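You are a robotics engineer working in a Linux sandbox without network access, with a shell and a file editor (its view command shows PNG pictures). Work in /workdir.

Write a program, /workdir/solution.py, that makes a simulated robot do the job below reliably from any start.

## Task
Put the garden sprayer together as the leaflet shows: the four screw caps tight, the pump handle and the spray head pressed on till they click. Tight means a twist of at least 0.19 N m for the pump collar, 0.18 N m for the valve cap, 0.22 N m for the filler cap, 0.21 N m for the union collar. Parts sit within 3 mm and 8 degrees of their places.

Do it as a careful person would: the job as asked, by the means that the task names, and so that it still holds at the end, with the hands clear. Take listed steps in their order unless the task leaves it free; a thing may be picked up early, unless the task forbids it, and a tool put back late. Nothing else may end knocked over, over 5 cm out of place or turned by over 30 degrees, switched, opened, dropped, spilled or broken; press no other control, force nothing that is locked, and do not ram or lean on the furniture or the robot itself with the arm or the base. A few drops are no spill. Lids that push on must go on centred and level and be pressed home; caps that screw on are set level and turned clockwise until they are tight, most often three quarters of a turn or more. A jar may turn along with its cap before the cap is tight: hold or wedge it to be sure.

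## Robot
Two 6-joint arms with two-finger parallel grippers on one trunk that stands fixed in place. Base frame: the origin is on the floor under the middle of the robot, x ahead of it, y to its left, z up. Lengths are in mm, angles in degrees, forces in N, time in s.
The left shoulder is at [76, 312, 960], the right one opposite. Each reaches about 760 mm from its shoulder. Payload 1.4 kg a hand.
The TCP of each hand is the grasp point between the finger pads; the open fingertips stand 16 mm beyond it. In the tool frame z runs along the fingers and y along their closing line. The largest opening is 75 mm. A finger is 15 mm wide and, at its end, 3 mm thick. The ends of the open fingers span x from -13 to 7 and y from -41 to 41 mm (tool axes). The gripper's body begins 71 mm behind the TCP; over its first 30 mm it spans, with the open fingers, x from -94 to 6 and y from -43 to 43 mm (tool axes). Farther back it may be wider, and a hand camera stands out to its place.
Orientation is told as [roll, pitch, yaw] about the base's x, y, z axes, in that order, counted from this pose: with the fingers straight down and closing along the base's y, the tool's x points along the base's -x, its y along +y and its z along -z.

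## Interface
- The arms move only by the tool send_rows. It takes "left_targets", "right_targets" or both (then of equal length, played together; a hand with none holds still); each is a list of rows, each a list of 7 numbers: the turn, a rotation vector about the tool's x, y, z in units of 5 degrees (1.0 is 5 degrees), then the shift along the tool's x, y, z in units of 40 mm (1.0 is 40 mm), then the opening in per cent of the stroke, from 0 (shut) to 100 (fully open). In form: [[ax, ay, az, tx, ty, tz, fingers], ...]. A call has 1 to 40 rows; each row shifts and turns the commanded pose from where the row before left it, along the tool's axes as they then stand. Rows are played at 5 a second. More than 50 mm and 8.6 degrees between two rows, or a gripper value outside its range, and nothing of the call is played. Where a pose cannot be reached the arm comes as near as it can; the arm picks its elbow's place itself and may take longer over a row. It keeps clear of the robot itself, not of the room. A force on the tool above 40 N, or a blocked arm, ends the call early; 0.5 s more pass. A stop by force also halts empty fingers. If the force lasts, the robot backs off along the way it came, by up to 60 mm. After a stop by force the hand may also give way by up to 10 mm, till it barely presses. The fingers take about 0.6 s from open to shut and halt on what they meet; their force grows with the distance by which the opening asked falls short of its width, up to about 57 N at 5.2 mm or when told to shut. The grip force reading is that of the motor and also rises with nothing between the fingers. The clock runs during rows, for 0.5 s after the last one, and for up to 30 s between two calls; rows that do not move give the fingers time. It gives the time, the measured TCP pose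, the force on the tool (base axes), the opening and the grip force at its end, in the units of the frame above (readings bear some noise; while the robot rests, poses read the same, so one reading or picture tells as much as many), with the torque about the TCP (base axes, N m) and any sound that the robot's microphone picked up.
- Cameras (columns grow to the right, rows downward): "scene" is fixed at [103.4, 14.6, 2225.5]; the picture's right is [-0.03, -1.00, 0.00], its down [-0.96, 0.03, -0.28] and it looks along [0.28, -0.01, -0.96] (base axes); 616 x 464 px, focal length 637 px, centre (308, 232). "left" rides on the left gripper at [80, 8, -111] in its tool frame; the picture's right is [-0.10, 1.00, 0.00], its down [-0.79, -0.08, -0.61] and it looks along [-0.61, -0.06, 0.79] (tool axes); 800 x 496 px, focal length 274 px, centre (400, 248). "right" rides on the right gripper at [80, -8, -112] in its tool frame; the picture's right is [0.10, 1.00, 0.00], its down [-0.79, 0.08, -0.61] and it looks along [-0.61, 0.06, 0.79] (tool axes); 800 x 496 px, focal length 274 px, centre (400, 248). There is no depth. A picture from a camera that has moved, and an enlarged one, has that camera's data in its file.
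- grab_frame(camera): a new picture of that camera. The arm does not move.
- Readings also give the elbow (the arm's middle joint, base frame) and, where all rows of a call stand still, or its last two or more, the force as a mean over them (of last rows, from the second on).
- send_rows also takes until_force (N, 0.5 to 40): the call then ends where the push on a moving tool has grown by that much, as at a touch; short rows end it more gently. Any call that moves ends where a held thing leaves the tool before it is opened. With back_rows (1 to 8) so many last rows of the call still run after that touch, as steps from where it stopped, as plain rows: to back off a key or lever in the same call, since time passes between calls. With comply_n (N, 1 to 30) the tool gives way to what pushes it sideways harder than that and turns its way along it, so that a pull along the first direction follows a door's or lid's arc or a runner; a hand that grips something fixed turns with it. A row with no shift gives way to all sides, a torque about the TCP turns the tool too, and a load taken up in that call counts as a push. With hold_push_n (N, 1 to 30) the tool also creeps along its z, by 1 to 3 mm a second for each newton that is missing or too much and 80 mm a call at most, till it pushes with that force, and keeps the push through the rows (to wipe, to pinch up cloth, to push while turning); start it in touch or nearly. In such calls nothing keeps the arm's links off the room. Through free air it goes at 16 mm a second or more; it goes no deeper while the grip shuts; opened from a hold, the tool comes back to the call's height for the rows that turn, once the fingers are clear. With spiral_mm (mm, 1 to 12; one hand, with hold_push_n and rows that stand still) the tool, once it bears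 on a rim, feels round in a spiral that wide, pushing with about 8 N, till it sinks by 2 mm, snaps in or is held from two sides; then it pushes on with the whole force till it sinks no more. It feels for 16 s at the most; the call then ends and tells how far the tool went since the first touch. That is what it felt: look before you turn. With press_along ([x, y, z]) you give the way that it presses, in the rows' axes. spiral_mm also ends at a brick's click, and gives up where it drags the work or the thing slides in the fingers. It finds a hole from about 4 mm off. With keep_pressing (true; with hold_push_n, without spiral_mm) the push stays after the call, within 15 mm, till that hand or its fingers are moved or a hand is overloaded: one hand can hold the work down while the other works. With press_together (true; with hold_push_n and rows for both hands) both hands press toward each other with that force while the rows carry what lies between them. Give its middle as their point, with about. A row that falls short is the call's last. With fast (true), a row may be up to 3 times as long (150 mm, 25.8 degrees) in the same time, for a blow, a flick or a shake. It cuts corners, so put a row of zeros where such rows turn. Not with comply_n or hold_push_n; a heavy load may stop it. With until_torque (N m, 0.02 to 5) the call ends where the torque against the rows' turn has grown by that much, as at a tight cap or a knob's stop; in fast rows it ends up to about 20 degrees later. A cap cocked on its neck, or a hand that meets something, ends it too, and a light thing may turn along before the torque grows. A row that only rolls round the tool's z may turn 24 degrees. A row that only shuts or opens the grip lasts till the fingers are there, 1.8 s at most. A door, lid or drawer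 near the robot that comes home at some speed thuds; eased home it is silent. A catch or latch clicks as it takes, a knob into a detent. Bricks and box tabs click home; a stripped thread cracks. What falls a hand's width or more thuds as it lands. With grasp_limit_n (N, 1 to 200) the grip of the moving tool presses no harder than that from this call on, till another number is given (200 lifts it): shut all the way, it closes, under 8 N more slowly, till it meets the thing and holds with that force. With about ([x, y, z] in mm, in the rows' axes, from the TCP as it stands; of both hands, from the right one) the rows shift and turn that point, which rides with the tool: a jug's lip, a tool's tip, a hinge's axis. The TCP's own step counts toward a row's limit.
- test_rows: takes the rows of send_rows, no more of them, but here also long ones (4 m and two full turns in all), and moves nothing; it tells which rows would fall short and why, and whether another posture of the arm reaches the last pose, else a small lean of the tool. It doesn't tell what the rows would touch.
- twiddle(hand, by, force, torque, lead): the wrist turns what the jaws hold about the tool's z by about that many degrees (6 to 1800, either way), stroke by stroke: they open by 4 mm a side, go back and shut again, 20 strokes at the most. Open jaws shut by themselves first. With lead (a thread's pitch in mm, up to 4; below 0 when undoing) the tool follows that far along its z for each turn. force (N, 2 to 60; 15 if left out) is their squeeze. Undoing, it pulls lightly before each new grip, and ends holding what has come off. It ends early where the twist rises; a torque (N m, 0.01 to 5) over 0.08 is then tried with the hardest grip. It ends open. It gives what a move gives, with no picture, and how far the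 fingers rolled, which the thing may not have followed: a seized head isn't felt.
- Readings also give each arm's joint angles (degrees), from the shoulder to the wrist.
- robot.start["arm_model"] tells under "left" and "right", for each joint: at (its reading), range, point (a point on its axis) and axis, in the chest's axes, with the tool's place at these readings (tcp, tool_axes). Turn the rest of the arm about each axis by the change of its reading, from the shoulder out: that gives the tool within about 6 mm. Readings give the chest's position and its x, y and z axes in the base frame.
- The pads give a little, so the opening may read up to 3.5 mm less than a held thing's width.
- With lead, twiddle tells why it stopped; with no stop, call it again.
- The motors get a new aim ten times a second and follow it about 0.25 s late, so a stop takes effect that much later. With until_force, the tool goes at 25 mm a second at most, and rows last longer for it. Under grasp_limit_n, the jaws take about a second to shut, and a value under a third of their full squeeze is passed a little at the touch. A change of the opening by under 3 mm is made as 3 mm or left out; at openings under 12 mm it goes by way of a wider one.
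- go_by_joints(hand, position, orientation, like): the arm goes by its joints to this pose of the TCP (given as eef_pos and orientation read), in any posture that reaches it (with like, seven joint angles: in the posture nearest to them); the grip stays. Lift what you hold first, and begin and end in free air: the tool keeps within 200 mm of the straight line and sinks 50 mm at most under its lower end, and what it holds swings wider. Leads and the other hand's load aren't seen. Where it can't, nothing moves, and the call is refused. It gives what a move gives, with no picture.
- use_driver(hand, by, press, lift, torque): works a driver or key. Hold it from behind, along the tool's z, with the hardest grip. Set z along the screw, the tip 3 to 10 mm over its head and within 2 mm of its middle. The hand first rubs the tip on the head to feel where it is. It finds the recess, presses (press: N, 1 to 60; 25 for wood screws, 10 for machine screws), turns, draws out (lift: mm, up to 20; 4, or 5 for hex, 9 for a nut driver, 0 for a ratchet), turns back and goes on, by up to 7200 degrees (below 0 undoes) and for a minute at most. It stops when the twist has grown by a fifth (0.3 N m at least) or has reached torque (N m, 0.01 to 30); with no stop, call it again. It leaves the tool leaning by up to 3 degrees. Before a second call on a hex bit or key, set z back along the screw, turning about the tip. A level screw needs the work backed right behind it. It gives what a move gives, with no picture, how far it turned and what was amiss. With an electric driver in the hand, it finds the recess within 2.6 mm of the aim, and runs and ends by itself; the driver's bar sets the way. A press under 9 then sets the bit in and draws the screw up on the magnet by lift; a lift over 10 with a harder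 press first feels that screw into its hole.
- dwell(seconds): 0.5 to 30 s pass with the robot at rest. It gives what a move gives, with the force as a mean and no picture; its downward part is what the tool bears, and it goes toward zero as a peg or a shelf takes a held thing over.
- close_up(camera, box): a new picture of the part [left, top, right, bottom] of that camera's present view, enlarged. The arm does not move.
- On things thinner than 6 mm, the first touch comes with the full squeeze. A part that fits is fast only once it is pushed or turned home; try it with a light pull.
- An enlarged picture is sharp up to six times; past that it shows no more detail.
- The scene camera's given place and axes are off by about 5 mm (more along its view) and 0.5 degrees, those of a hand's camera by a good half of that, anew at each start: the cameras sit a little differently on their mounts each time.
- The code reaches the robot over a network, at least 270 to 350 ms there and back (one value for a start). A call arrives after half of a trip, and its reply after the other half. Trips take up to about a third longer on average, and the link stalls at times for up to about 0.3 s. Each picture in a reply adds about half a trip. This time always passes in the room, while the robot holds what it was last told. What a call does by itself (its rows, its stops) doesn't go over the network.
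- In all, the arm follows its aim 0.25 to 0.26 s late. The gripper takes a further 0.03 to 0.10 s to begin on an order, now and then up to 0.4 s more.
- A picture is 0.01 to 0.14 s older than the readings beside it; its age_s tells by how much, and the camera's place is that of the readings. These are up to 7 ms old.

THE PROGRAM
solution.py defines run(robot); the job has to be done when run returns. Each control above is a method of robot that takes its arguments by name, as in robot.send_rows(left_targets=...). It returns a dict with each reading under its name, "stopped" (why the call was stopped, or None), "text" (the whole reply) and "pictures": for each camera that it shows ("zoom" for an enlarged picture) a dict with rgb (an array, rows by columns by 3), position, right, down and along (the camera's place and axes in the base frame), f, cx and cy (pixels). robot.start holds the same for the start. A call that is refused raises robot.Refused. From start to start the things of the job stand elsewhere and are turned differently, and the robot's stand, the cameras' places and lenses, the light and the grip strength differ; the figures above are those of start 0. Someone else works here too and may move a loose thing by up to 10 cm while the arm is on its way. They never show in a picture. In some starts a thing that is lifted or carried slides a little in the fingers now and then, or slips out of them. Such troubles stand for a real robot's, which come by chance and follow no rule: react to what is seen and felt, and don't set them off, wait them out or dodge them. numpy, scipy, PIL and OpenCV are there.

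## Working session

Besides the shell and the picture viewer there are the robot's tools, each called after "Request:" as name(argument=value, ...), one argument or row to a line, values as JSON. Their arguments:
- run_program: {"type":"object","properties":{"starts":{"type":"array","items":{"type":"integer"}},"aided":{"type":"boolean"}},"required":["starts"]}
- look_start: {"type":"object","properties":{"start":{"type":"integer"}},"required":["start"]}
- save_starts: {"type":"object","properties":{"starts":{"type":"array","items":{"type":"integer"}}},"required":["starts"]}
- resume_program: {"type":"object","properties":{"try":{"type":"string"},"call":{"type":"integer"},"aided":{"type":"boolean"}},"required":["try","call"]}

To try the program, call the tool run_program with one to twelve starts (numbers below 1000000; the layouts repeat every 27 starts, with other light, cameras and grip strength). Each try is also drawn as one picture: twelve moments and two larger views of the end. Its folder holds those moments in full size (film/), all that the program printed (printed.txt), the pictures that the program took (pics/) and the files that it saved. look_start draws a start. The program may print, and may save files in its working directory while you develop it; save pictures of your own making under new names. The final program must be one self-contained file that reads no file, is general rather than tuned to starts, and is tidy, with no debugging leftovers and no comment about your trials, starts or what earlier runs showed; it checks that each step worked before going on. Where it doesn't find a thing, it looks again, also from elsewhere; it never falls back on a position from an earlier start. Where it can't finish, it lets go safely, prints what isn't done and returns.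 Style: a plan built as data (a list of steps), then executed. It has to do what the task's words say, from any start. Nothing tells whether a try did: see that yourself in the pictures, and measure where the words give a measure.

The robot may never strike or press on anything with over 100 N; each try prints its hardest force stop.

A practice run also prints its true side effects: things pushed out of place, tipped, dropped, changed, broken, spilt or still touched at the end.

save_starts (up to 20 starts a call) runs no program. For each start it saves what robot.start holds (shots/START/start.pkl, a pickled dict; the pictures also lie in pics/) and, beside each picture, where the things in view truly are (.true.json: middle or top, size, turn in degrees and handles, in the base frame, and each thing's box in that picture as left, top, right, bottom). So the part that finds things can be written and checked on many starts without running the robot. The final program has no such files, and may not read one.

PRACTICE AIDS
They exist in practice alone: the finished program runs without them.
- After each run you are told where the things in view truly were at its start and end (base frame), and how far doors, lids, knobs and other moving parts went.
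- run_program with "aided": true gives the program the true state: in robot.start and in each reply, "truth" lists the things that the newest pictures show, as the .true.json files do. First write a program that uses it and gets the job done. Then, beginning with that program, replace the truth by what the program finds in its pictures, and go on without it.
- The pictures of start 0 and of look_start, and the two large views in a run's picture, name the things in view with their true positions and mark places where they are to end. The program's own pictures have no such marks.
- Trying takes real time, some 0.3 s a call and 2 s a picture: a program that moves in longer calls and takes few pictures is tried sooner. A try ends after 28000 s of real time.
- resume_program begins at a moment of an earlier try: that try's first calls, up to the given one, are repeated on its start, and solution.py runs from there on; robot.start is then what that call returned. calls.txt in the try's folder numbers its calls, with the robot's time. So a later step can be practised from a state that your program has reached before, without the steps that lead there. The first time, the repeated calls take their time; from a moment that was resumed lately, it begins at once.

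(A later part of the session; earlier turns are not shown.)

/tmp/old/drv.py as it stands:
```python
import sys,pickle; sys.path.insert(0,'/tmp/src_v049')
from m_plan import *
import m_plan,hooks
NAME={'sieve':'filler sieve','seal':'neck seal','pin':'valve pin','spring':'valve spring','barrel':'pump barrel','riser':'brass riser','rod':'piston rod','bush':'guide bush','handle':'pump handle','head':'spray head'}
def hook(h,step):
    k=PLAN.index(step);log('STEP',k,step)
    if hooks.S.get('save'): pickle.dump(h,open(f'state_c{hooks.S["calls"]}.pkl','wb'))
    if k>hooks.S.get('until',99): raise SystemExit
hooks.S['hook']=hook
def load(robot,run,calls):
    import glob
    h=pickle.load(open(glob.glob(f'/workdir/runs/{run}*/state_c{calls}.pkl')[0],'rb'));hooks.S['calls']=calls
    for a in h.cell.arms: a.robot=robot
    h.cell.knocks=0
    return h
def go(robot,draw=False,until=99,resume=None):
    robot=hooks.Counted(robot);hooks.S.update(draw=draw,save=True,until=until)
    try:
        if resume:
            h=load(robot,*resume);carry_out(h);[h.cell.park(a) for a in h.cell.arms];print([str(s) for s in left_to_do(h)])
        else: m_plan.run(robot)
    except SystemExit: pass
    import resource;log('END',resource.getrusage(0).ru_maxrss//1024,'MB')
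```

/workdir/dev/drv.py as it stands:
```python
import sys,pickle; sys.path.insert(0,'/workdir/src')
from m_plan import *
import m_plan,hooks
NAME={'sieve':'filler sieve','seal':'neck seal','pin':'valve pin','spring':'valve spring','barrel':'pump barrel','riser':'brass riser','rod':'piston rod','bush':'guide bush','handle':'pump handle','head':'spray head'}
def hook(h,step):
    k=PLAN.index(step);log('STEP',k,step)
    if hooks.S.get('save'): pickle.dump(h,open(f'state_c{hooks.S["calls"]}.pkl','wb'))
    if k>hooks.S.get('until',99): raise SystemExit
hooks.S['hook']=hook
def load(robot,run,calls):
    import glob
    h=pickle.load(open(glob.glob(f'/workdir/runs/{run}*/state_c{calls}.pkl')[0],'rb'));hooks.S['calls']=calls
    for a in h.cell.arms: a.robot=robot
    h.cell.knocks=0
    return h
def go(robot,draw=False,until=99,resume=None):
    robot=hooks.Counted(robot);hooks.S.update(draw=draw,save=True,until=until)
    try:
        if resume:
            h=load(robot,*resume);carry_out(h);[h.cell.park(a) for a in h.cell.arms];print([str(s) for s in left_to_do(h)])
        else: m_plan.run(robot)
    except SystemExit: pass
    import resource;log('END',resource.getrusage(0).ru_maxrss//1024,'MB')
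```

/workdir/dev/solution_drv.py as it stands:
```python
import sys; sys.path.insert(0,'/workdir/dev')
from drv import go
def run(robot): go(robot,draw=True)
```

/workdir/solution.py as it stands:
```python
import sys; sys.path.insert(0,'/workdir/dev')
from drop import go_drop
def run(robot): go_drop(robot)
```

Request:
run_program(
  starts=[1,3,6,8,11,14,18,20,23,25],
  aided=true,
)

```text
start 1: the program ran to its end; ended at 2016 s after 867 calls; force stops 0; side effects: none; picture: runs/052_start1/film.png
truly, at the start (base frame, mm): neck seal middle [385.0, 146.0, 768.0], turned -55.0 degrees; pump barrel middle [391.0, 236.0, 808.0], turned -132.0 degrees; piston rod middle [560.0, 112.0, 832.0], turned -90.0 degrees; guide bush middle [302.0, 177.0, 770.0], turned -165.0 degrees; valve pin middle [396.0, 27.0, 786.0], turned 38.0 degrees; valve spring middle [505.0, 235.0, 772.0], turned 137.0 degrees; filler sieve middle [505.0, -301.0, 783.0], turned -11.0 degrees; dip tube middle [560.0, -273.0, 811.0], turned -90.0 degrees; brass riser middle [642.0, -378.0, 793.0], turned -169.0 degrees; pump collar middle [475.0, 182.0, 783.0], turned -90.0 degrees; pump handle middle [628.0, 178.0, 777.0], turned -149.0 degrees; valve cap middle [301.0, 27.0, 775.0], turned -166.0 degrees; filler cap middle [291.0, -227.0, 774.0], turned 26.0 degrees; union collar middle [287.0, -156.0, 778.0], turned -159.0 degrees; spray head middle [404.0, -268.0, 773.0], turned 92.0 degrees; green tube middle [382.0, -684.0, 754.0]
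truly, at the end (base frame, mm): piston rod middle [499.0, -83.0, 854.0], turned -133.0 degrees; valve pin middle [541.0, -6.0, 864.0], turned 71.0 degrees; brass riser middle [500.0, -158.0, 889.0], turned -152.0 degrees; pump collar middle [499.0, -82.0, 874.0], turned -126.0 degrees; pump handle middle [499.0, -83.0, 924.0], turned -174.0 degrees; valve cap middle [541.0, -6.0, 866.0], turned -135.0 degrees; filler cap middle [469.0, -6.0, 863.0], turned 50.0 degrees; union collar middle [499.0, -158.0, 869.0], turned 162.0 degrees; spray head middle [486.0, -180.0, 929.0], turned -121.0 degrees; red tea towel middle [621.0, 524.0, 782.0], its own corners [[574.0, 654.0, 751.0], [603.0, 495.0, 751.0], [669.0, 471.0, 757.0], [638.0, 590.0, 815.0]], 14% lying open; green plug middle [488.0, -654.0, 756.0], turned -90.0 degrees; sprayer tank middle [499.0, -82.0, 809.0], turned -90.0 degrees; green tube middle [382.0, -684.0, 754.0]; garden sprayer board middle [545.0, -83.0, 773.0], turned -90.0 degrees; green plug middle [488.0, -714.0, 756.0], turned -90.0 degrees
fit the sieve: the sieve has slipped out of the fingers
fit the seal: the seal has slipped out of the fingers
fit the pin: the pin has slipped out of the fingers
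fit the dip tube: the dip tube has slipped out of the fingers
fit the spring: the spring has slipped out of the fingers
fit the barrel: the barrel isn't where it was
fit the barrel: the barrel has slipped out of the fingers
fit the riser: the right arm doesn't get where it should
the riser has slipped out of the fingers
fit the rod: the rod has slipped out of the fingers
fit the bush: the bush has slipped out of the fingers
fit the filler cap: the filler cap has slipped out of the fingers
fit the valve cap: the valve cap has slipped out of the fingers
fit the union collar: the union collar has slipped out of the fingers
fit the pump collar: the pump collar has slipped out of the fingers
fit the head: the head has slipped out of the fingers
fit the handle: the handle has slipped out of the fingers

start 3: the program crashed; ended at 1998 s after 1102 calls; force stops 0; side effects: none; picture: runs/052_start3/film.png
truly, at the start (base frame, mm): neck seal middle [365.0, 197.0, 768.0], turned -90.0 degrees; pump barrel middle [300.0, 188.0, 808.0], turned 47.0 degrees; piston rod middle [510.0, 212.0, 832.0], turned -90.0 degrees; guide bush middle [450.0, 161.0, 770.0], turned -146.0 degrees; valve pin middle [362.0, 300.0, 786.0], turned -44.0 degrees; valve spring middle [281.0, 285.0, 772.0], turned 100.0 degrees; filler sieve middle [259.0, -26.0, 783.0], turned -127.0 degrees; dip tube middle [510.0, -173.0, 811.0], turned -90.0 degrees; brass riser middle [392.0, -125.0, 793.0], turned 52.0 degrees; pump collar middle [440.0, 314.0, 783.0], turned -94.0 degrees; pump handle middle [334.0, 70.0, 777.0], turned 38.0 degrees; valve cap middle [247.0, 62.0, 775.0], turned -150.0 degrees; filler cap middle [266.0, -234.0, 774.0], turned -43.0 degrees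; union collar middle [502.0, -285.0, 778.0], turned 83.0 degrees; spray head middle [372.0, -279.0, 773.0], turned 106.0 degrees; sprayer tank middle [450.0, 17.0, 809.0], turned -90.0 degrees
truly, at the end (base frame, mm): neck seal middle [449.0, 17.0, 858.0], turned -102.0 degrees; pump barrel middle [300.0, 188.0, 808.0], turned 47.0 degrees; piston rod middle [510.0, 212.0, 832.0], turned -90.0 degrees; valve pin middle [516.0, 93.0, 846.0], turned 66.0 degrees; filler sieve middle [421.0, 93.0, 840.0], turned -122.0 degrees; dip tube middle [450.0, -59.0, 818.0], turned -76.0 degrees; brass riser middle [392.0, -125.0, 793.0], turned 52.0 degrees; pump collar middle [442.0, 314.0, 783.0], turned -94.0 degrees; pump handle middle [334.0, 70.0, 777.0], turned 39.0 degrees; valve cap middle [247.0, 62.0, 775.0], turned -150.0 degrees; filler cap middle [266.0, -234.0, 774.0], turned -43.0 degrees; union collar middle [502.0, -285.0, 778.0], turned 83.0 degrees; spray head middle [372.0, -279.0, 773.0], turned 106.0 degrees; green plug middle [437.0, -554.0, 756.0], turned -90.0 degrees; green tube middle [331.0, -584.0, 754.0]; green plug middle [437.0, -614.0, 756.0], turned -90.0 degrees
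ing: the left arm doesn't get where it should
GIVEUP fit the spring
fit the barrel: the left arm doesn't get where it should
fit the barrel: the left arm doesn't get where it should
fit the barrel: the left arm doesn't get where it should
fit the barrel: the left arm doesn't get where it should
fit the barrel: the left arm doesn't get where it should
fit the barrel: the left arm doesn't get where it should
fit the barrel: the left arm doesn't get where it should
fit the barrel: the left arm doesn't get where it should
fit the barrel: the left arm doesn't get where it should
GIVEUP fit the barrel
fit the riser: the left arm doesn't get where it should
fit the riser: the left arm doesn't get where it should
fit the riser: the left arm doesn't get where it should
fit the riser: the left arm doesn't get where it should
fit the riser: the left arm doesn't get where it should
fit the riser: the left arm doesn't get where it should
fit the riser: the left arm doesn't get where it should
fit the riser: the left arm doesn't get where it should
fit the riser: the left arm doesn't get where it should
GIVEUP fit the riser
fit the filler cap: the left arm doesn't get where it should
fit the filler cap: the left arm doesn't get where it should
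fit the filler cap: the left arm doesn't get where it should
fit the filler cap: the left arm doesn't get where it should
fit the filler cap: the left arm doesn't get where it should
fit the filler cap: the left arm doesn't get where it should
fit the filler cap: the left arm doesn't get where it should
fit the filler cap: the left arm doesn't get where it should
fit the filler cap: the left arm doesn't get where it should
GIVEUP fit the filler cap
Traceback (most recent call last):
  File "solution.py", line 3, in run
    def run(robot): go_drop(robot)
                    ~~~~~~~^^^^^^^
  File "/workdir/dev/drop.py", line 50, in go_drop
    for a in h.cell.arms: h.cell.park(a)
                          ~~~~~~~~~~~^^^
  File "/workdir/src/h_cell.py", line 181, in park
    self.travel(arm, arm.tools(home))
    ~~~~~~~~~~~^^^^^^^^^^^^^^^^^^^^^^
  File "/workdir/src/h_cell.py", line 175, in travel
    raise Trouble(f"the {arm.side} arm doesn't get where it should")
g_arm.Trouble: the left arm doesn't get where it should

start 6: the program ran to its end; ended at 1802 s after 784 calls; force stops 0; side effects: none; picture: runs/052_start6/film.png
truly, at the start (base frame, mm): neck seal middle [374.0, 269.0, 768.0], turned -154.0 degrees; pump barrel middle [384.0, 197.0, 808.0], turned -100.0 degrees; piston rod middle [560.0, 212.0, 832.0], turned -90.0 degrees; guide bush middle [485.0, 197.0, 770.0], turned -90.0 degrees; valve pin middle [308.0, 272.0, 786.0], turned -36.0 degrees; valve spring middle [298.0, 181.0, 772.0], turned -72.0 degrees; filler sieve middle [377.0, -180.0, 783.0], turned -167.0 degrees; dip tube middle [560.0, -173.0, 811.0], turned -90.0 degrees; brass riser middle [586.0, -264.0, 793.0], turned 104.0 degrees; pump collar middle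 [478.0, 318.0, 783.0], turned 167.0 degrees; pump handle middle [654.0, 303.0, 777.0], turned -175.0 degrees; valve cap middle [295.0, 92.0, 775.0], turned 24.0 degrees; filler cap middle [295.0, -1.0, 774.0], turned -77.0 degrees; union collar middle [345.0, -242.0, 778.0], turned 170.0 degrees; spray head middle [466.0, -287.0, 773.0], turned 14.0 degrees; sprayer tank middle [500.0, 17.0, 809.0], turned -90.0 degrees
truly, at the end (base frame, mm): piston rod middle [500.0, 17.0, 854.0], turned -117.0 degrees; guide bush middle [501.0, 17.0, 873.0], turned -101.0 degrees; valve pin middle [543.0, 93.0, 864.0], turned -4.0 degrees; brass riser middle [501.0, -60.0, 889.0], turned 167.0 degrees; pump collar middle [501.0, 17.0, 874.0], turned 140.0 degrees; pump handle middle [500.0, 17.0, 924.0], turned 168.0 degrees; valve cap middle [542.0, 93.0, 866.0], turned 58.0 degrees; filler cap middle [470.0, 93.0, 863.0], turned -33.0 degrees; union collar middle [501.0, -59.0, 869.0], turned -180.0 degrees; spray head middle [501.0, -86.0, 929.0], turned -91.0 degrees; green tube middle [381.0, -584.0, 754.0]; green plug middle [488.0, -554.0, 756.0], turned -90.0 degrees; green plug middle [488.0, -614.0, 756.0], turned -90.0 degrees; red plug middle [488.0, -680.0, 756.0], turned -90.0 degrees; red tube middle [382.0, -710.0, 754.0]; red tea towel middle [621.0, 624.0, 782.0], its own corners [[574.0, 754.0, 751.0], [603.0, 595.0, 751.0], [669.0, 571.0, 757.0], [638.0, 690.0, 815.0]], 14% lying open
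fit the sieve: the sieve has slipped out of the fingers
fit the seal: the seal has slipped out of the fingers
fit the pin: the pin has slipped out of the fingers
fit the dip tube: the dip tube has slipped out of the fingers
fit the spring: the spring has slipped out of the fingers
fit the barrel: the barrel has slipped out of the fingers
fit the riser: the riser isn't seen in the hand
fit the rod: the rod has slipped out of the fingers
fit the bush: the bush has slipped out of the fingers
fit the filler cap: the filler cap has slipped out of the fingers
fit the valve cap: the valve cap has slipped out of the fingers
fit the union collar: the union collar has slipped out of the fingers
fit the pump collar: the pump collar has slipped out of the fingers
fit the head: the head has slipped out of the fingers
fit the handle: the handle has slipped out of the fingers

start 8: the program ran to its end; ended at 3529 s after 1549 calls; force stops 0; side effects: none; picture: runs/052_start8/film.png
truly, at the start (base frame, mm): neck seal middle [392.0, 89.0, 768.0], turned -82.0 degrees; pump barrel middle [592.0, 181.0, 808.0], turned -158.0 degrees; piston rod middle [560.0, 62.0, 832.0], turned -90.0 degrees; guide bush middle [498.0, 13.0, 770.0], turned 127.0 degrees; valve pin middle [459.0, 72.0, 786.0], turned -175.0 degrees; valve spring middle [315.0, -43.0, 772.0], turned -70.0 degrees; filler sieve middle [307.0, -120.0, 783.0], turned -27.0 degrees; dip tube middle [560.0, -323.0, 811.0], turned -90.0 degrees; brass riser middle [592.0, -409.0, 793.0], turned 171.0 degrees; pump collar middle [473.0, 166.0, 783.0], turned 157.0 degrees; pump handle middle [326.0, 154.0, 777.0], turned 92.0 degrees; valve cap middle [299.0, 83.0, 775.0], turned 100.0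 degrees; filler cap middle [504.0, -388.0, 774.0], turned 90.0 degrees; union collar middle [458.0, -286.0, 778.0], turned -93.0 degrees; spray head middle [373.0, -377.0, 773.0], turned -142.0 degrees; sprayer tank middle [500.0, -133.0, 809.0], turned -90.0 degrees
truly, at the end (base frame, mm): neck seal middle [509.0, -133.0, 858.0], turned -78.0 degrees; pump barrel middle [509.0, -132.0, 826.0], turned 162.0 degrees; piston rod middle [637.0, -49.0, 826.0], turned -89.0 degrees; guide bush middle [506.0, 13.0, 770.0], turned 128.0 degrees; valve pin middle [551.0, -57.0, 864.0], turned -164.0 degrees; brass riser middle [510.0, -209.0, 889.0], turned 176.0 degrees; pump collar middle [480.0, 166.0, 783.0], turned 157.0 degrees; pump handle middle [333.0, 153.0, 777.0], turned 93.0 degrees; valve cap middle [550.0, -57.0, 866.0], turned -57.0 degrees; filler cap middle [478.0, -57.0, 863.0], turned 118.0 degrees; union collar middle [510.0, -209.0, 869.0], turned -48.0 degrees; spray head middle [493.0, -192.0, 932.0], turned 134.0 degrees; red tea towel middle [621.0, 474.0, 782.0], its own corners [[574.0, 604.0, 751.0], [604.0, 445.0, 751.0], [669.0, 421.0, 757.0], [638.0, 540.0, 815.0]], 14% lying open; sprayer tank middle [509.0, -133.0, 809.0], turned -90.0 degrees; garden sprayer board middle [555.0, -132.0, 773.0], turned -90.0 degrees; green plug middle [487.0, -704.0, 756.0], turned -90.0 degrees
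fit the sieve: the sieve has slipped out of the fingers
fit the seal: the seal has slipped out of the fingers
fit the pin: the pin has slipped out of the fingers
fit the dip tube: the dip tube has slipped out of the fingers
fit the spring: the spring has slipped out of the fingers
fit the barrel: the barrel has slipped out of the fingers
fit the riser: the riser has slipped out of the fingers
fit the rod: the rod has slipped out of the fingers
fit the rod: the rod isn't where it was
fit the rod: the fingers don't hold the rod
fit the rod: the fingers don't hold the rod
fit the rod: the rod isn't found
GIVEUP fit the rod
fit the filler cap: the filler cap has slipped out of the fingers
fit the valve cap: the valve cap has slipped out of the fingers
fit the union collar: the union collar has slipped out of the fingers
fit the head: the head isn't where it was
fit the head: the head isn't where it was
fit the head: the head has slipped out of the fingers
fit the head: the head isn't where it was
fit the head: the fingers don't hold the head
fit the head: the head isn't where it was
fit the head: the head isn't seen in the hand

start 11: the program ran to its end; ended at 2332 s after 1018 calls; force stops 0; side effects: none; picture: runs/052_start11/film.png
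truly, at the start (base frame, mm): neck seal middle [443.0, -27.0, 768.0], turned -94.0 degrees; pump barrel middle [543.0, 223.0, 808.0], turned 67.0 degrees; piston rod middle [610.0, 112.0, 832.0], turned -90.0 degrees; guide bush middle [457.0, 160.0, 770.0], turned -106.0 degrees; valve pin middle [483.0, 70.0, 786.0], turned -115.0 degrees; valve spring middle [451.0, 15.0, 772.0], turned -4.0 degrees; filler sieve middle [347.0, -290.0, 783.0], turned 155.0 degrees; dip tube middle [610.0, -273.0, 811.0], turned -90.0 degrees; brass riser middle [674.0, -384.0, 793.0], turned 67.0 degrees; pump collar middle [376.0, 182.0, 783.0], turned -92.0 degrees; pump handle middle [337.0, 86.0, 777.0], turned -156.0 degrees; valve cap middle [347.0, 2.0, 775.0], turned -178.0 degrees; filler cap middle [439.0, -123.0, 774.0], turned 158.0 degrees; union collar middle [342.0, -139.0, 778.0], turned 72.0 degrees; spray head middle [525.0, -379.0, 773.0], turned 47.0 degrees; sprayer tank middle [550.0, -83.0, 809.0], turned -90.0 degrees
truly, at the end (base frame, mm): neck seal middle [550.0, -84.0, 858.0], turned -92.0 degrees; pump barrel middle [550.0, -84.0, 826.0], turned 34.0 degrees; piston rod middle [550.0, -84.0, 854.0], turned 118.0 degrees; guide bush middle [550.0, -84.0, 873.0], turned -116.0 degrees; valve pin middle [592.0, -7.0, 864.0], turned -130.0 degrees; brass riser middle [551.0, -159.0, 889.0], turned 86.0 degrees; pump collar middle [654.0, -61.0, 821.0], turned -75.0 degrees; pump handle middle [337.0, 86.0, 777.0], turned -156.0 degrees; valve cap middle [591.0, -7.0, 866.0], turned -159.0 degrees; filler cap middle [519.0, -7.0, 863.0], turned 162.0 degrees; union collar middle [550.0, -159.0, 869.0], turned 90.0 degrees; spray head middle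 [538.0, -181.0, 929.0], turned -120.0 degrees; green tube middle [432.0, -684.0, 754.0]; green plug middle [538.0, -654.0, 756.0], turned -90.0 degrees; red tea towel middle [671.0, 524.0, 782.0], its own corners [[624.0, 654.0, 751.0], [653.0, 495.0, 751.0], [719.0, 471.0, 757.0], [688.0, 590.0, 815.0]], 14% lying open; sprayer tank middle [550.0, -83.0, 809.0], turned -90.0 degrees
fit the sieve: the sieve has slipped out of the fingers
fit the seal: the seal has slipped out of the fingers
fit the dip tube: the dip tube has slipped out of the fingers
fit the spring: the spring has slipped out of the fingers
fit the barrel: the barrel has slipped out of the fingers
fit the rod: the rod has slipped out of the fingers
fit the bush: the bush has slipped out of the fingers
fit the valve cap: the valve cap has slipped out of the fingers
fit the union collar: the union collar has slipped out of the fingers
fit the union collar: the union collar sits badly in the hand
fit the pump collar: the pump collar has slipped out of the fingers
fit the pump collar: the pump collar can't be grasped
fit the pump collar: the pump collar can't be grasped
fit the pump collar: the pump collar can't be grasped
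fit the pump collar: the pump collar can't be grasped
fit the pump collar: the pump collar can't be grasped
fit the pump collar: the pump collar can't be grasped
fit the pump collar: the pump collar can't be grasped
fit the pump collar: the pump collar can't be grasped
GIVEUP fit the pump collar
fit the head: the head has slipped out of the fingers

start 14: the program ran to its end; ended at 3874 s after 1860 calls; force stops 0; side effects: none; picture: runs/052_start14/film.png
truly, at the start (base frame, mm): neck seal middle [337.0, -36.0, 768.0], turned 31.0 degrees; pump barrel middle [635.0, 231.0, 808.0], turned -165.0 degrees; piston rod middle [610.0, 112.0, 832.0], turned -90.0 degrees; guide bush middle [501.0, 208.0, 770.0], turned -119.0 degrees; valve pin middle [512.0, 150.0, 786.0], turned -77.0 degrees; valve spring middle [557.0, 66.0, 772.0], turned 16.0 degrees; filler sieve middle [443.0, -53.0, 783.0], turned -110.0 degrees; dip tube middle [610.0, -273.0, 811.0], turned -90.0 degrees; brass riser middle [570.0, -242.0, 793.0], turned 0.0 degrees; pump collar middle [352.0, 208.0, 783.0], turned -174.0 degrees; pump handle middle [430.0, 154.0, 777.0], turned -2.0 degrees; valve cap middle [366.0, 101.0, 775.0], turned 117.0 degrees; filler cap middle [503.0, -229.0, 774.0], turned 85.0 degrees; union collar middle [348.0, -116.0, 778.0], turned -32.0 degrees; spray head middle [441.0, -305.0, 773.0], turned -34.0 degrees; green tube middle [432.0, -684.0, 754.0]
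truly, at the end (base frame, mm): piston rod middle [552.0, -84.0, 854.0], turned -122.0 degrees; guide bush middle [552.0, -84.0, 873.0], turned -141.0 degrees; valve pin middle [582.0, -8.0, 863.0], turned -71.0 degrees; valve spring middle [645.0, 20.0, 768.0], turned -132.0 degrees; dip tube middle [552.0, -160.0, 818.0], turned -94.0 degrees; brass riser middle [552.0, -160.0, 889.0], turned 125.0 degrees; pump collar middle [551.0, -84.0, 874.0], turned -178.0 degrees; pump handle middle [552.0, -84.0, 924.0], turned -18.0 degrees; valve cap middle [366.0, 101.0, 775.0], turned 117.0 degrees; filler cap middle [521.0, -8.0, 863.0], turned 178.0 degrees; union collar middle [552.0, -160.0, 906.0], turned -46.0 degrees; spray head middle [441.0, -305.0, 773.0], turned -34.0 degrees; green tube middle [432.0, -684.0, 754.0]; green plug middle [538.0, -654.0, 756.0], turned -90.0 degrees; red tea towel middle [671.0, 524.0, 782.0], its own corners [[624.0, 654.0, 751.0], [653.0, 495.0, 751.0], [719.0, 471.0, 757.0], [688.0, 590.0, 815.0]], 14% lying open; sprayer tank middle [551.0, -84.0, 809.0], turned -90.0 degrees
fit the sieve: the sieve has slipped out of the fingers
fit the seal: the seal has slipped out of the fingers
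fit the pin: the pin has slipped out of the fingers
fit the dip tube: the dip tube has slipped out of the fingers
fit the spring: the spring has slipped out of the fingers
fit the spring: the spring isn't found
GIVEUP fit the spring
fit the barrel: the barrel has slipped out of the fingers
fit the riser: the riser has slipped out of the fingers
fit the rod: the rod has slipped out of the fingers
fit the bush: the bush has slipped out of the fingers
fit the filler cap: the filler cap isn't where it was
fit the filler cap: the filler cap has slipped out of the fingers
fit the filler cap: the filler cap doesn't go in
fit the filler cap: the filler cap doesn't go in
fit the filler cap: the filler cap doesn't go in
fit the filler cap: the filler cap doesn't go in
fit the union collar: the union collar has slipped out of the fingers
fit the union collar: the union collar isn't found
GIVEUP fit the union collar
fit the pump collar: the pump collar has slipped out of the fingers
fit the handle: the handle has slipped out of the fingers

start 18: the program ran to its end; ended at 3252 s after 1427 calls; force stops 0; side effects: none; picture: runs/052_start18/film.png
truly, at the start (base frame, mm): neck seal middle [392.0, 92.0, 768.0], turned -82.0 degrees; pump barrel middle [660.0, 282.0, 808.0], turned -90.0 degrees; piston rod middle [660.0, 212.0, 832.0], turned -90.0 degrees; guide bush middle [544.0, 163.0, 770.0], turned 146.0 degrees; valve pin middle [594.0, 153.0, 786.0], turned 107.0 degrees; valve spring middle [654.0, 344.0, 761.0], turned -65.0 degrees; filler sieve middle [395.0, -233.0, 783.0], turned 92.0 degrees; dip tube middle [660.0, -173.0, 811.0], turned -90.0 degrees; brass riser middle [494.0, -215.0, 793.0], turned -101.0 degrees; pump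 collar middle [527.0, 350.0, 780.0], turned 39.0 degrees; pump handle middle [393.0, 204.0, 777.0], turned 178.0 degrees; valve cap middle [439.0, 276.0, 775.0], turned -147.0 degrees; filler cap middle [415.0, -78.0, 774.0], turned -164.0 degrees; union collar middle [604.0, -160.0, 778.0], turned 54.0 degrees; spray head middle [559.0, -303.0, 768.0], turned -50.0 degrees; green tube middle [481.0, -584.0, 754.0]
truly, at the end (base frame, mm): piston rod middle [602.0, 17.0, 854.0], turned -133.0 degrees; valve pin middle [642.0, 94.0, 864.0], turned 96.0 degrees; dip tube middle [600.0, -59.0, 818.0], turned -125.0 degrees; brass riser middle [695.0, -12.0, 771.0], turned 168.0 degrees; pump collar middle [601.0, 17.0, 874.0], turned -4.0 degrees; pump handle middle [602.0, 17.0, 924.0], turned 168.0 degrees; valve cap middle [643.0, 93.0, 866.0], turned -163.0 degrees; filler cap middle [571.0, 93.0, 863.0], turned -131.0 degrees; union collar middle [604.0, -161.0, 778.0], turned 53.0 degrees; spray head middle [559.0, -303.0, 768.0], turned -51.0 degrees; green tube middle [481.0, -584.0, 754.0]; green plug middle [588.0, -554.0, 756.0], turned -90.0 degrees; green plug middle [588.0, -614.0, 756.0], turned -90.0 degrees; red tube middle [482.0, -710.0, 754.0]; red plug middle [588.0, -680.0, 756.0], turned -90.0 degrees
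fit the sieve: the sieve has slipped out of the fingers
fit the seal: the seal has slipped out of the fingers
fit the pin: the pin has slipped out of the fingers
fit the dip tube: the dip tube has slipped out of the fingers
fit the spring: the spring has slipped out of the fingers
fit the barrel: the barrel has slipped out of the fingers
fit the riser: the riser has slipped out of the fingers
fit the riser: the riser isn't where it was
fit the riser: the riser can't be grasped
fit the riser: the riser can't be grasped
fit the riser: the riser can't be grasped
fit the riser: the riser can't be grasped
fit the riser: the riser can't be grasped
fit the riser: the riser can't be grasped
fit the riser: the riser can't be grasped
GIVEUP fit the riser
fit the rod: the barrel isn't in its place
the rod has slipped out of the fingers
fit the rod: the fingers don't hold the rod
fit the bush: the bush has slipped out of the fingers
fit the filler cap: the filler cap has slipped out of the fingers
fit the valve cap: the valve cap isn't where it was
fit the valve cap: the valve cap has slipped out of the fingers
fit the pump collar: the pump collar has slipped out of the fingers
fit the handle: the handle has slipped out of the fingers

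start 20: the program ran to its end; ended at 2027 s after 924 calls; force stops 0; side effects: none; picture: runs/052_start20/film.png
truly, at the start (base frame, mm): neck seal middle [586.0, 244.0, 765.0], turned -52.0 degrees; pump barrel middle [657.0, 202.0, 808.0], turned -107.0 degrees; piston rod middle [560.0, 112.0, 832.0], turned -90.0 degrees; guide bush middle [496.0, 71.0, 770.0], turned 112.0 degrees; valve pin middle [435.0, 97.0, 786.0], turned 88.0 degrees; valve spring middle [300.0, 169.0, 772.0], turned 50.0 degrees; filler sieve middle [388.0, -123.0, 783.0], turned -39.0 degrees; brass riser middle [360.0, -301.0, 793.0], turned -108.0 degrees; pump collar middle [484.0, 222.0, 783.0], turned 151.0 degrees; pump handle middle [370.0, 205.0, 777.0], turned 75.0 degrees; valve cap middle [304.0, 89.0, 775.0], turned -78.0 degrees; filler cap middle [305.0, -190.0, 774.0], turned 153.0 degrees; union collar middle [464.0, -257.0, 778.0], turned 21.0 degrees; spray head middle [480.0, -369.0, 773.0], turned 1.0 degrees; green tube middle [382.0, -684.0, 754.0]; green plug middle [488.0, -654.0, 756.0], turned -90.0 degrees
truly, at the end (base frame, mm): pump barrel middle [657.0, 202.0, 808.0], turned -107.0 degrees; piston rod middle [560.0, 112.0, 832.0], turned -90.0 degrees; guide bush middle [496.0, 71.0, 770.0], turned 112.0 degrees; valve pin middle [542.0, -7.0, 864.0], turned 82.0 degrees; dip tube middle [500.0, -160.0, 818.0], turned -72.0 degrees; brass riser middle [500.0, -160.0, 889.0], turned -85.0 degrees; pump collar middle [484.0, 222.0, 783.0], turned 151.0 degrees; pump handle middle [370.0, 205.0, 777.0], turned 75.0 degrees; valve cap middle [542.0, -7.0, 866.0], turned -83.0 degrees; filler cap middle [470.0, -7.0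, 863.0], turned -176.0 degrees; union collar middle [500.0, -159.0, 869.0], turned 31.0 degrees; spray head middle [611.0, -129.0, 803.0], turned 0.0 degrees; red tea towel middle [621.0, 524.0, 782.0], its own corners [[574.0, 654.0, 751.0], [603.0, 495.0, 751.0], [669.0, 471.0, 757.0], [638.0, 590.0, 815.0]], 14% lying open; green plug middle [488.0, -654.0, 756.0], turned -90.0 degrees; sprayer tank middle [500.0, -83.0, 809.0], turned -90.0 degrees; green tube middle [382.0, -684.0, 754.0]
fit the sieve: the sieve has slipped out of the fingers
fit the seal: the seal has slipped out of the fingers
fit the seal: the seal can't be grasped
fit the seal: the seal can't be grasped
fit the seal: the seal can't be grasped
fit the seal: the seal can't be grasped
fit the seal: the seal can't be grasped
fit the seal: the seal can't be grasped
fit the seal: the seal can't be grasped
fit the seal: the seal can't be grasped
GIVEUP fit the seal
fit the dip tube: the dip tube has slipped out of the fingers
fit the spring: the spring isn't where it was
fit the spring: the spring has slipped out of the fingers
fit the riser: the riser has slipped out of the fingers
fit the filler cap: the filler cap has slipped out of the fingers
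fit the valve cap: the valve cap has slipped out of the fingers
fit the union collar: the union collar has slipped out of the fingers
fit the head: the head has slipped out of the fingers
fit the head: the head can't be grasped
fit the head: the head isn't found
GIVEUP fit the head

start 23: the program ran to its end; ended at 2127 s after 903 calls; force stops 0; side effects: none; picture: runs/052_start23/film.png
truly, at the start (base frame, mm): neck seal middle [289.0, 202.0, 768.0], turned -76.0 degrees; pump barrel middle [608.0, 298.0, 808.0], turned 22.0 degrees; piston rod middle [560.0, 212.0, 832.0], turned -90.0 degrees; guide bush middle [531.0, 158.0, 770.0], turned 175.0 degrees; valve pin middle [390.0, 248.0, 786.0], turned 153.0 degrees; valve spring middle [278.0, 97.0, 760.0], turned -167.0 degrees; filler sieve middle [306.0, -103.0, 783.0], turned 4.0 degrees; dip tube middle [560.0, -173.0, 811.0], turned -90.0 degrees; brass riser middle [555.0, -360.0, 758.0], turned 153.0 degrees; pump collar middle [477.0, 321.0, 783.0], turned -19.0 degrees; pump handle middle [341.0, 280.0, 777.0], turned 99.0 degrees; valve cap middle [386.0, 58.0, 775.0], turned -115.0 degrees; filler cap middle [424.0, -297.0, 774.0], turned -19.0 degrees; union collar middle [401.0, -238.0, 778.0], turned -177.0 degrees; spray head middle [613.0, -324.0, 767.0], turned -23.0 degrees; green tube middle [381.0, -584.0, 754.0]
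truly, at the end (base frame, mm): piston rod middle [500.0, 17.0, 854.0], turned -157.0 degrees; guide bush middle [499.0, 17.0, 873.0], turned -140.0 degrees; valve pin middle [434.0, 140.0, 768.0], turned -71.0 degrees; brass riser middle [501.0, -59.0, 889.0], turned 12.0 degrees; pump collar middle [500.0, 17.0, 874.0], turned -48.0 degrees; pump handle middle [500.0, 17.0, 924.0], turned 82.0 degrees; valve cap middle [387.0, 59.0, 775.0], turned -115.0 degrees; filler cap middle [470.0, 93.0, 863.0], turned 34.0 degrees; union collar middle [500.0, -59.0, 869.0], turned 174.0 degrees; spray head middle [513.0, -81.0, 929.0], turned -60.0 degrees; green tube middle [381.0, -584.0, 754.0]; green plug middle [488.0, -554.0, 756.0], turned -90.0 degrees; green plug middle [488.0, -614.0, 756.0], turned -90.0 degrees; red plug middle [488.0, -680.0, 756.0], turned -90.0 degrees; red tube middle [382.0, -710.0, 754.0]; red tea towel middle [621.0, 624.0, 782.0], its own corners [[574.0, 754.0, 751.0], [603.0, 595.0, 751.0], [669.0, 571.0, 757.0], [638.0, 690.0, 815.0]], 14% lying open
fit the sieve: the sieve has slipped out of the fingers
fit the seal: the seal has slipped out of the fingers
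fit the pin: the pin has slipped out of the fingers
fit the pin: the left arm doesn't get where it should
fit the pin: the left arm doesn't get where it should
fit the pin: the left arm doesn't get where it should
fit the pin: the left arm doesn't get where it should
fit the pin: the left arm doesn't get where it should
fit the pin: the left arm doesn't get where it should
fit the pin: the left arm doesn't get where it should
fit the pin: the left arm doesn't get where it should
GIVEUP fit the pin
fit the dip tube: the dip tube has slipped out of the fingers
fit the barrel: the barrel has slipped out of the fingers
fit the riser: the riser isn't seen in the hand
fit the rod: the left arm doesn't get where it should
fit the bush: the bush has slipped out of the fingers
fit the filler cap: the filler cap has slipped out of the fingers
fit the filler cap: the filler cap isn't where it was
fit the union collar: the union collar has slipped out of the fingers
fit the pump collar: the pump collar has slipped out of the fingers
fit the head: the head has slipped out of the fingers
fit the head: the head can't be grasped
fit the handle: the handle has slipped out of the fingers

start 25: the program ran to its end; ended at 2732 s after 1162 calls; force stops 0; side effects: gs lid on the floor; picture: runs/052_start25/film.png
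truly, at the start (base frame, mm): neck seal middle [408.0, -62.0, 768.0], turned -143.0 degrees; pump barrel middle [686.0, 133.0, 808.0], turned 2.0 degrees; piston rod middle [610.0, 62.0, 832.0], turned -90.0 degrees; guide bush middle [543.0, 83.0, 770.0], turned -93.0 degrees; valve pin middle [572.0, 171.0, 786.0], turned 25.0 degrees; valve spring middle [354.0, -12.0, 772.0], turned 93.0 degrees; filler sieve middle [459.0, -275.0, 783.0], turned 54.0 degrees; dip tube middle [610.0, -323.0, 811.0], turned -90.0 degrees; brass riser middle [342.0, -231.0, 793.0], turned 78.0 degrees; pump collar middle [371.0, 158.0, 783.0], turned -80.0 degrees; pump handle middle [517.0, 169.0, 777.0], turned -156.0 degrees; valve cap middle [454.0, 122.0, 775.0], turned 105.0 degrees; filler cap middle [369.0, -166.0, 774.0], turned -46.0 degrees; union collar middle [441.0, -408.0, 778.0], turned -72.0 degrees; spray head middle [534.0, -421.0, 773.0], turned -68.0 degrees; sprayer tank middle [550.0, -133.0, 809.0], turned -90.0 degrees
truly, at the end (base frame, mm): piston rod middle [551.0, -133.0, 854.0], turned -175.0 degrees; guide bush middle [551.0, -133.0, 873.0], turned -92.0 degrees; valve pin middle [593.0, -58.0, 864.0], turned 22.0 degrees; filler sieve middle [522.0, -57.0, 840.0], turned 84.0 degrees; brass riser middle [551.0, -209.0, 889.0], turned 65.0 degrees; pump collar middle [551.0, -133.0, 874.0], turned -93.0 degrees; pump handle middle [551.0, -133.0, 924.0], turned -174.0 degrees; valve cap middle [593.0, -57.0, 866.0], turned 92.0 degrees; union collar middle [550.0, -209.0, 869.0], turned -43.0 degrees; spray head middle [645.0, -187.0, 780.0], turned -117.0 degrees; sprayer tank middle [551.0, -133.0, 809.0], turned -90.0 degrees; red tea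 towel middle [671.0, 474.0, 782.0], its own corners [[624.0, 604.0, 751.0], [654.0, 445.0, 751.0], [719.0, 421.0, 757.0], [688.0, 540.0, 815.0]], 14% lying open; garden sprayer board middle [595.0, -133.0, 773.0], turned -90.0 degrees; green tube middle [431.0, -734.0, 754.0]; green plug middle [537.0, -704.0, 756.0], turned -90.0 degrees
fit the sieve: the sieve has slipped out of the fingers
fit the seal: the seal has slipped out of the fingers
fit the dip tube: the dip tube has slipped out of the fingers
fit the spring: the spring has slipped out of the fingers
fit the barrel: the barrel has slipped out of the fingers
fit the riser: the riser has slipped out of the fingers
fit the rod: the rod isn't where it was
fit the rod: the rod has slipped out of the fingers
fit the rod: the rod isn't seen in the hand
fit the bush: the bush isn't where it was
fit the bush: the bush has slipped out of the fingers
fit the filler cap: the filler cap has slipped out of the fingers
fit the filler cap: the filler cap isn't found
GIVEUP fit the filler cap
fit the union collar: the union collar has slipped out of the fingers
fit the pump collar: the pump collar has slipped out of the fingers
fit the head: the head has slipped out of the fingers
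fit the head: the head can't be grasped
fit the head: the head can't be grasped
fit the head: the head can't be grasped
fit the head: the head can't be grasped
fit the head: the head can't be grasped
fit the head: the head can't be grasped
fit the head: the head can't be grasped
fit the head: the head can't be grasped
GIVEUP fit the head
fit the handle: the handle has slipped out of the fingers
```

```bash
cd /workdir; rm -rf runs/052*/pics; cp dev/solution_drv.py solution.py; f=runs/052_start3/log.txt; n=$(grep -n "doesn't get where" $f | head -1 | cut -d: -f1); sed -n "$((n-32)),$((n+12))p" $f | grep -v " pic \|approach" | sed -E 's/^\[ *[0-9]+ +[0-9]+ (c[0-9]+)\]/\1/; s/ +/ /g' | cut -c1-330
```

```text
c821 travel right 1 16 [1.81 0.35] False
c821 inspect spring [ 96. 72. 767.87]
c822 travel left 1 13 [3.09 0.85] False
c823 orient left (0.718801996672213, 601) (0.38840495383940005, 0.09376222642198255) tank (0.8947368421052632, 76) (0.6129032258064516, 31)
c825 travel right 1 17 [2.72 0.14] False
c826 orient right (0.6941896024464832, 654) (0.8798419296562405, 0.19077693937572351) tank (0.90625, 64) (0.8461538461538461, 26)
c827 finding spring [ 94.87 72.04 768.15] 86.42 [2.67 0.37 0.5 0. ] False
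c827 sweep [ 36. 126. 762.] 0.97312826
c828 travel left 1 5 [5.77 0.75] False
c829 orient left (0.730909090909091, 550) (0.14995556540077853, 0.15157916040416494) tank (0.9, 60) (0.6756756756756757, 37)
c830 sweep [ 87. -12. 762.] 0.39790022
c831 travel right 1 8 [1.57 0.14] False
c832 orient right (0.6746411483253588, 627) (1.5304738346167024, 0.21104022635401198) tank (0.86, 50) (0.7333333333333333, 30)
c833 sweep [ 78. 174. 779.5] 0.23931529
c834 travel left 1 7 [4.27 0.94] False
c835 orient left (0.688659793814433, 485) (0.5403284470402118, 0.03238380912973219) tank (0.9074074074074074, 54) (0.6571428571428571, 35)
c836 finding spring [ 95.29 73.92 766.45] 89.16 [3.9 0.29 0.5 0. ] False
c836 inspect spring [-229.31 -51.97 755.87]
c837 travel right 1 11 [2.77 0.55] False
c838 orient right (0.8054474708171206, 257) (0.8183872054455901, 0.32363180285423193) tank (0.8181818181818182, 44) (0.7407407407407407, 27)
c843 travel left 3 124 [264.31 43.98] out of reach
c845 travel left 1 14 [262.31 43.68] out of reach
c847 travel left 1 14 [261.15 43.44] out of reach
c847 scan the left arm doesn't get where it should
c849 travel left 2 36 [534.32 110.31] out of reach
c851 travel left 3 37 [533.81 110.12] out of reach
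c853 travel left 3 39 [533.7 110.04] out of reach
c853 TROUBLE fit the spring : the left arm doesn't get where it should
c854 orient left (0.8461538461538461, 13) (0.32931760006651173, 0.12492442953274874) tank (0.0, 0) (0.0, 0)
c855 orient right (0.8379446640316206, 253) (1.8505955420480473, 0.25337596891935094) tank (0.9302325581395349, 43) (0.5925925925925926, 27)
c855 STEP 4 fit the spring
```

```bash
cd /workdir; f=runs/052_start23/log.txt; n=$(grep -n "doesn't get where" $f | head -1 | cut -d: -f1); sed -n "$((n-16)),$((n+12))p" $f | grep -v " pic \|approach" | sed -E 's/^\[ *[0-9]+ +[0-9]+ (c[0-9]+)\]/\1/; s/ +/ /g' | cut -c1-330; grep -h "TEXT.*reach" runs/052*/log.txt runs/04[89]*/log.txt | sed -E 's/^\[[^]]*\]//; s/[0-9]+/N/g' | sort | uniq -c | sort -rn | head -8 | cut -c1-300
```

```text
c209 sweep [ 75. 12. 785.] 0.65434104
c210 travel left 1 10 [3.47 0.99] False
c211 orient left (0.7026239067055393, 686) (0.9114855558056643, 0.1494478122991687) tank (0.8913043478260869, 46) (0.8409090909090909, 44)
c212 sweep [ 24. -9. 837.2] 0.15926915
c213 travel right 1 5 [2.18 0.54] False
c214 orient right (0.7254237288135593, 590) (0.8975122670150961, 0.2286784313571469) tank (1.0, 70) (0.8333333333333334, 48)
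c215 finding pin [-66.79 122.56 765.44] 96.1 [17.24 0.35 0.75 40.08] False
c215 FOUND pin [-66.79 122.56 767.43] 96.0 truth (array([-66., 123., 768.]), 96)
c215 pin left (1.0, 3, 90, 23.0, 13.5, 14.0) 1.22 28 [-15.61 48.29 69.83 60.97 -11.28 -30.48]
c216 travel right 1 18 [0.41 0.41] False
c218 travel left 2 24 [33.09 9.21] False
c220 travel left 2 7 [28.1 7.26] False
c222 travel left 1 4 [27.99 7.64] False
c222 TROUBLE fit the pin : the left arm doesn't get where it should
c223 orient left (0.8837209302325582, 301) (3.34114278298026, 0.7960789592734107) tank (0.8823529411764706, 51) (0.8571428571428571, 42)
c224 orient right (0.7085714285714285, 175) (0.7932688433096123, 0.5116874683273382) tank (1.0, 15) (0.625, 16)
c224 STEP 2 fit the pin
c224 pin left (1.0, 3, 90, 23.0, 13.5, 14.0) 1.21 28 [-15.51 48.66 69.65 61.14 -10.5 -30.02]
c226 travel left 1 4 [28.47 7.74] False
c228 travel left 1 4 [28.67 7.94] False
c230 travel left 1 4 [27.88 7.89] False
c230 TROUBLE fit the pin : the left arm doesn't get where it should
c231 orient left (0.8609271523178808, 302) (3.806193089412623, 0.8602209735017482) tank (0.86, 50) (0.8780487804878049, 41)
    111    TEXT left hand out of reach, approached as far as the arm can: row N (row N: the arm would meet the robot's body; short by N.N mm and N.N degrees)
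      7    TEXT right hand out of reach, approached as far as the arm can: row N (row N: the arm would meet the robot's body; short by N.N mm and N.N degrees)
      1    TEXT right hand out of reach, approached as far as the arm can: row N (row N: the arm can't take that pose from this posture; short by N.N mm and N.N degrees)
      1    TEXT left hand out of reach, approached as far as the arm can: row N (row N: the arm can't take that pose from this posture; short by N.N mm and N.N degrees)
```

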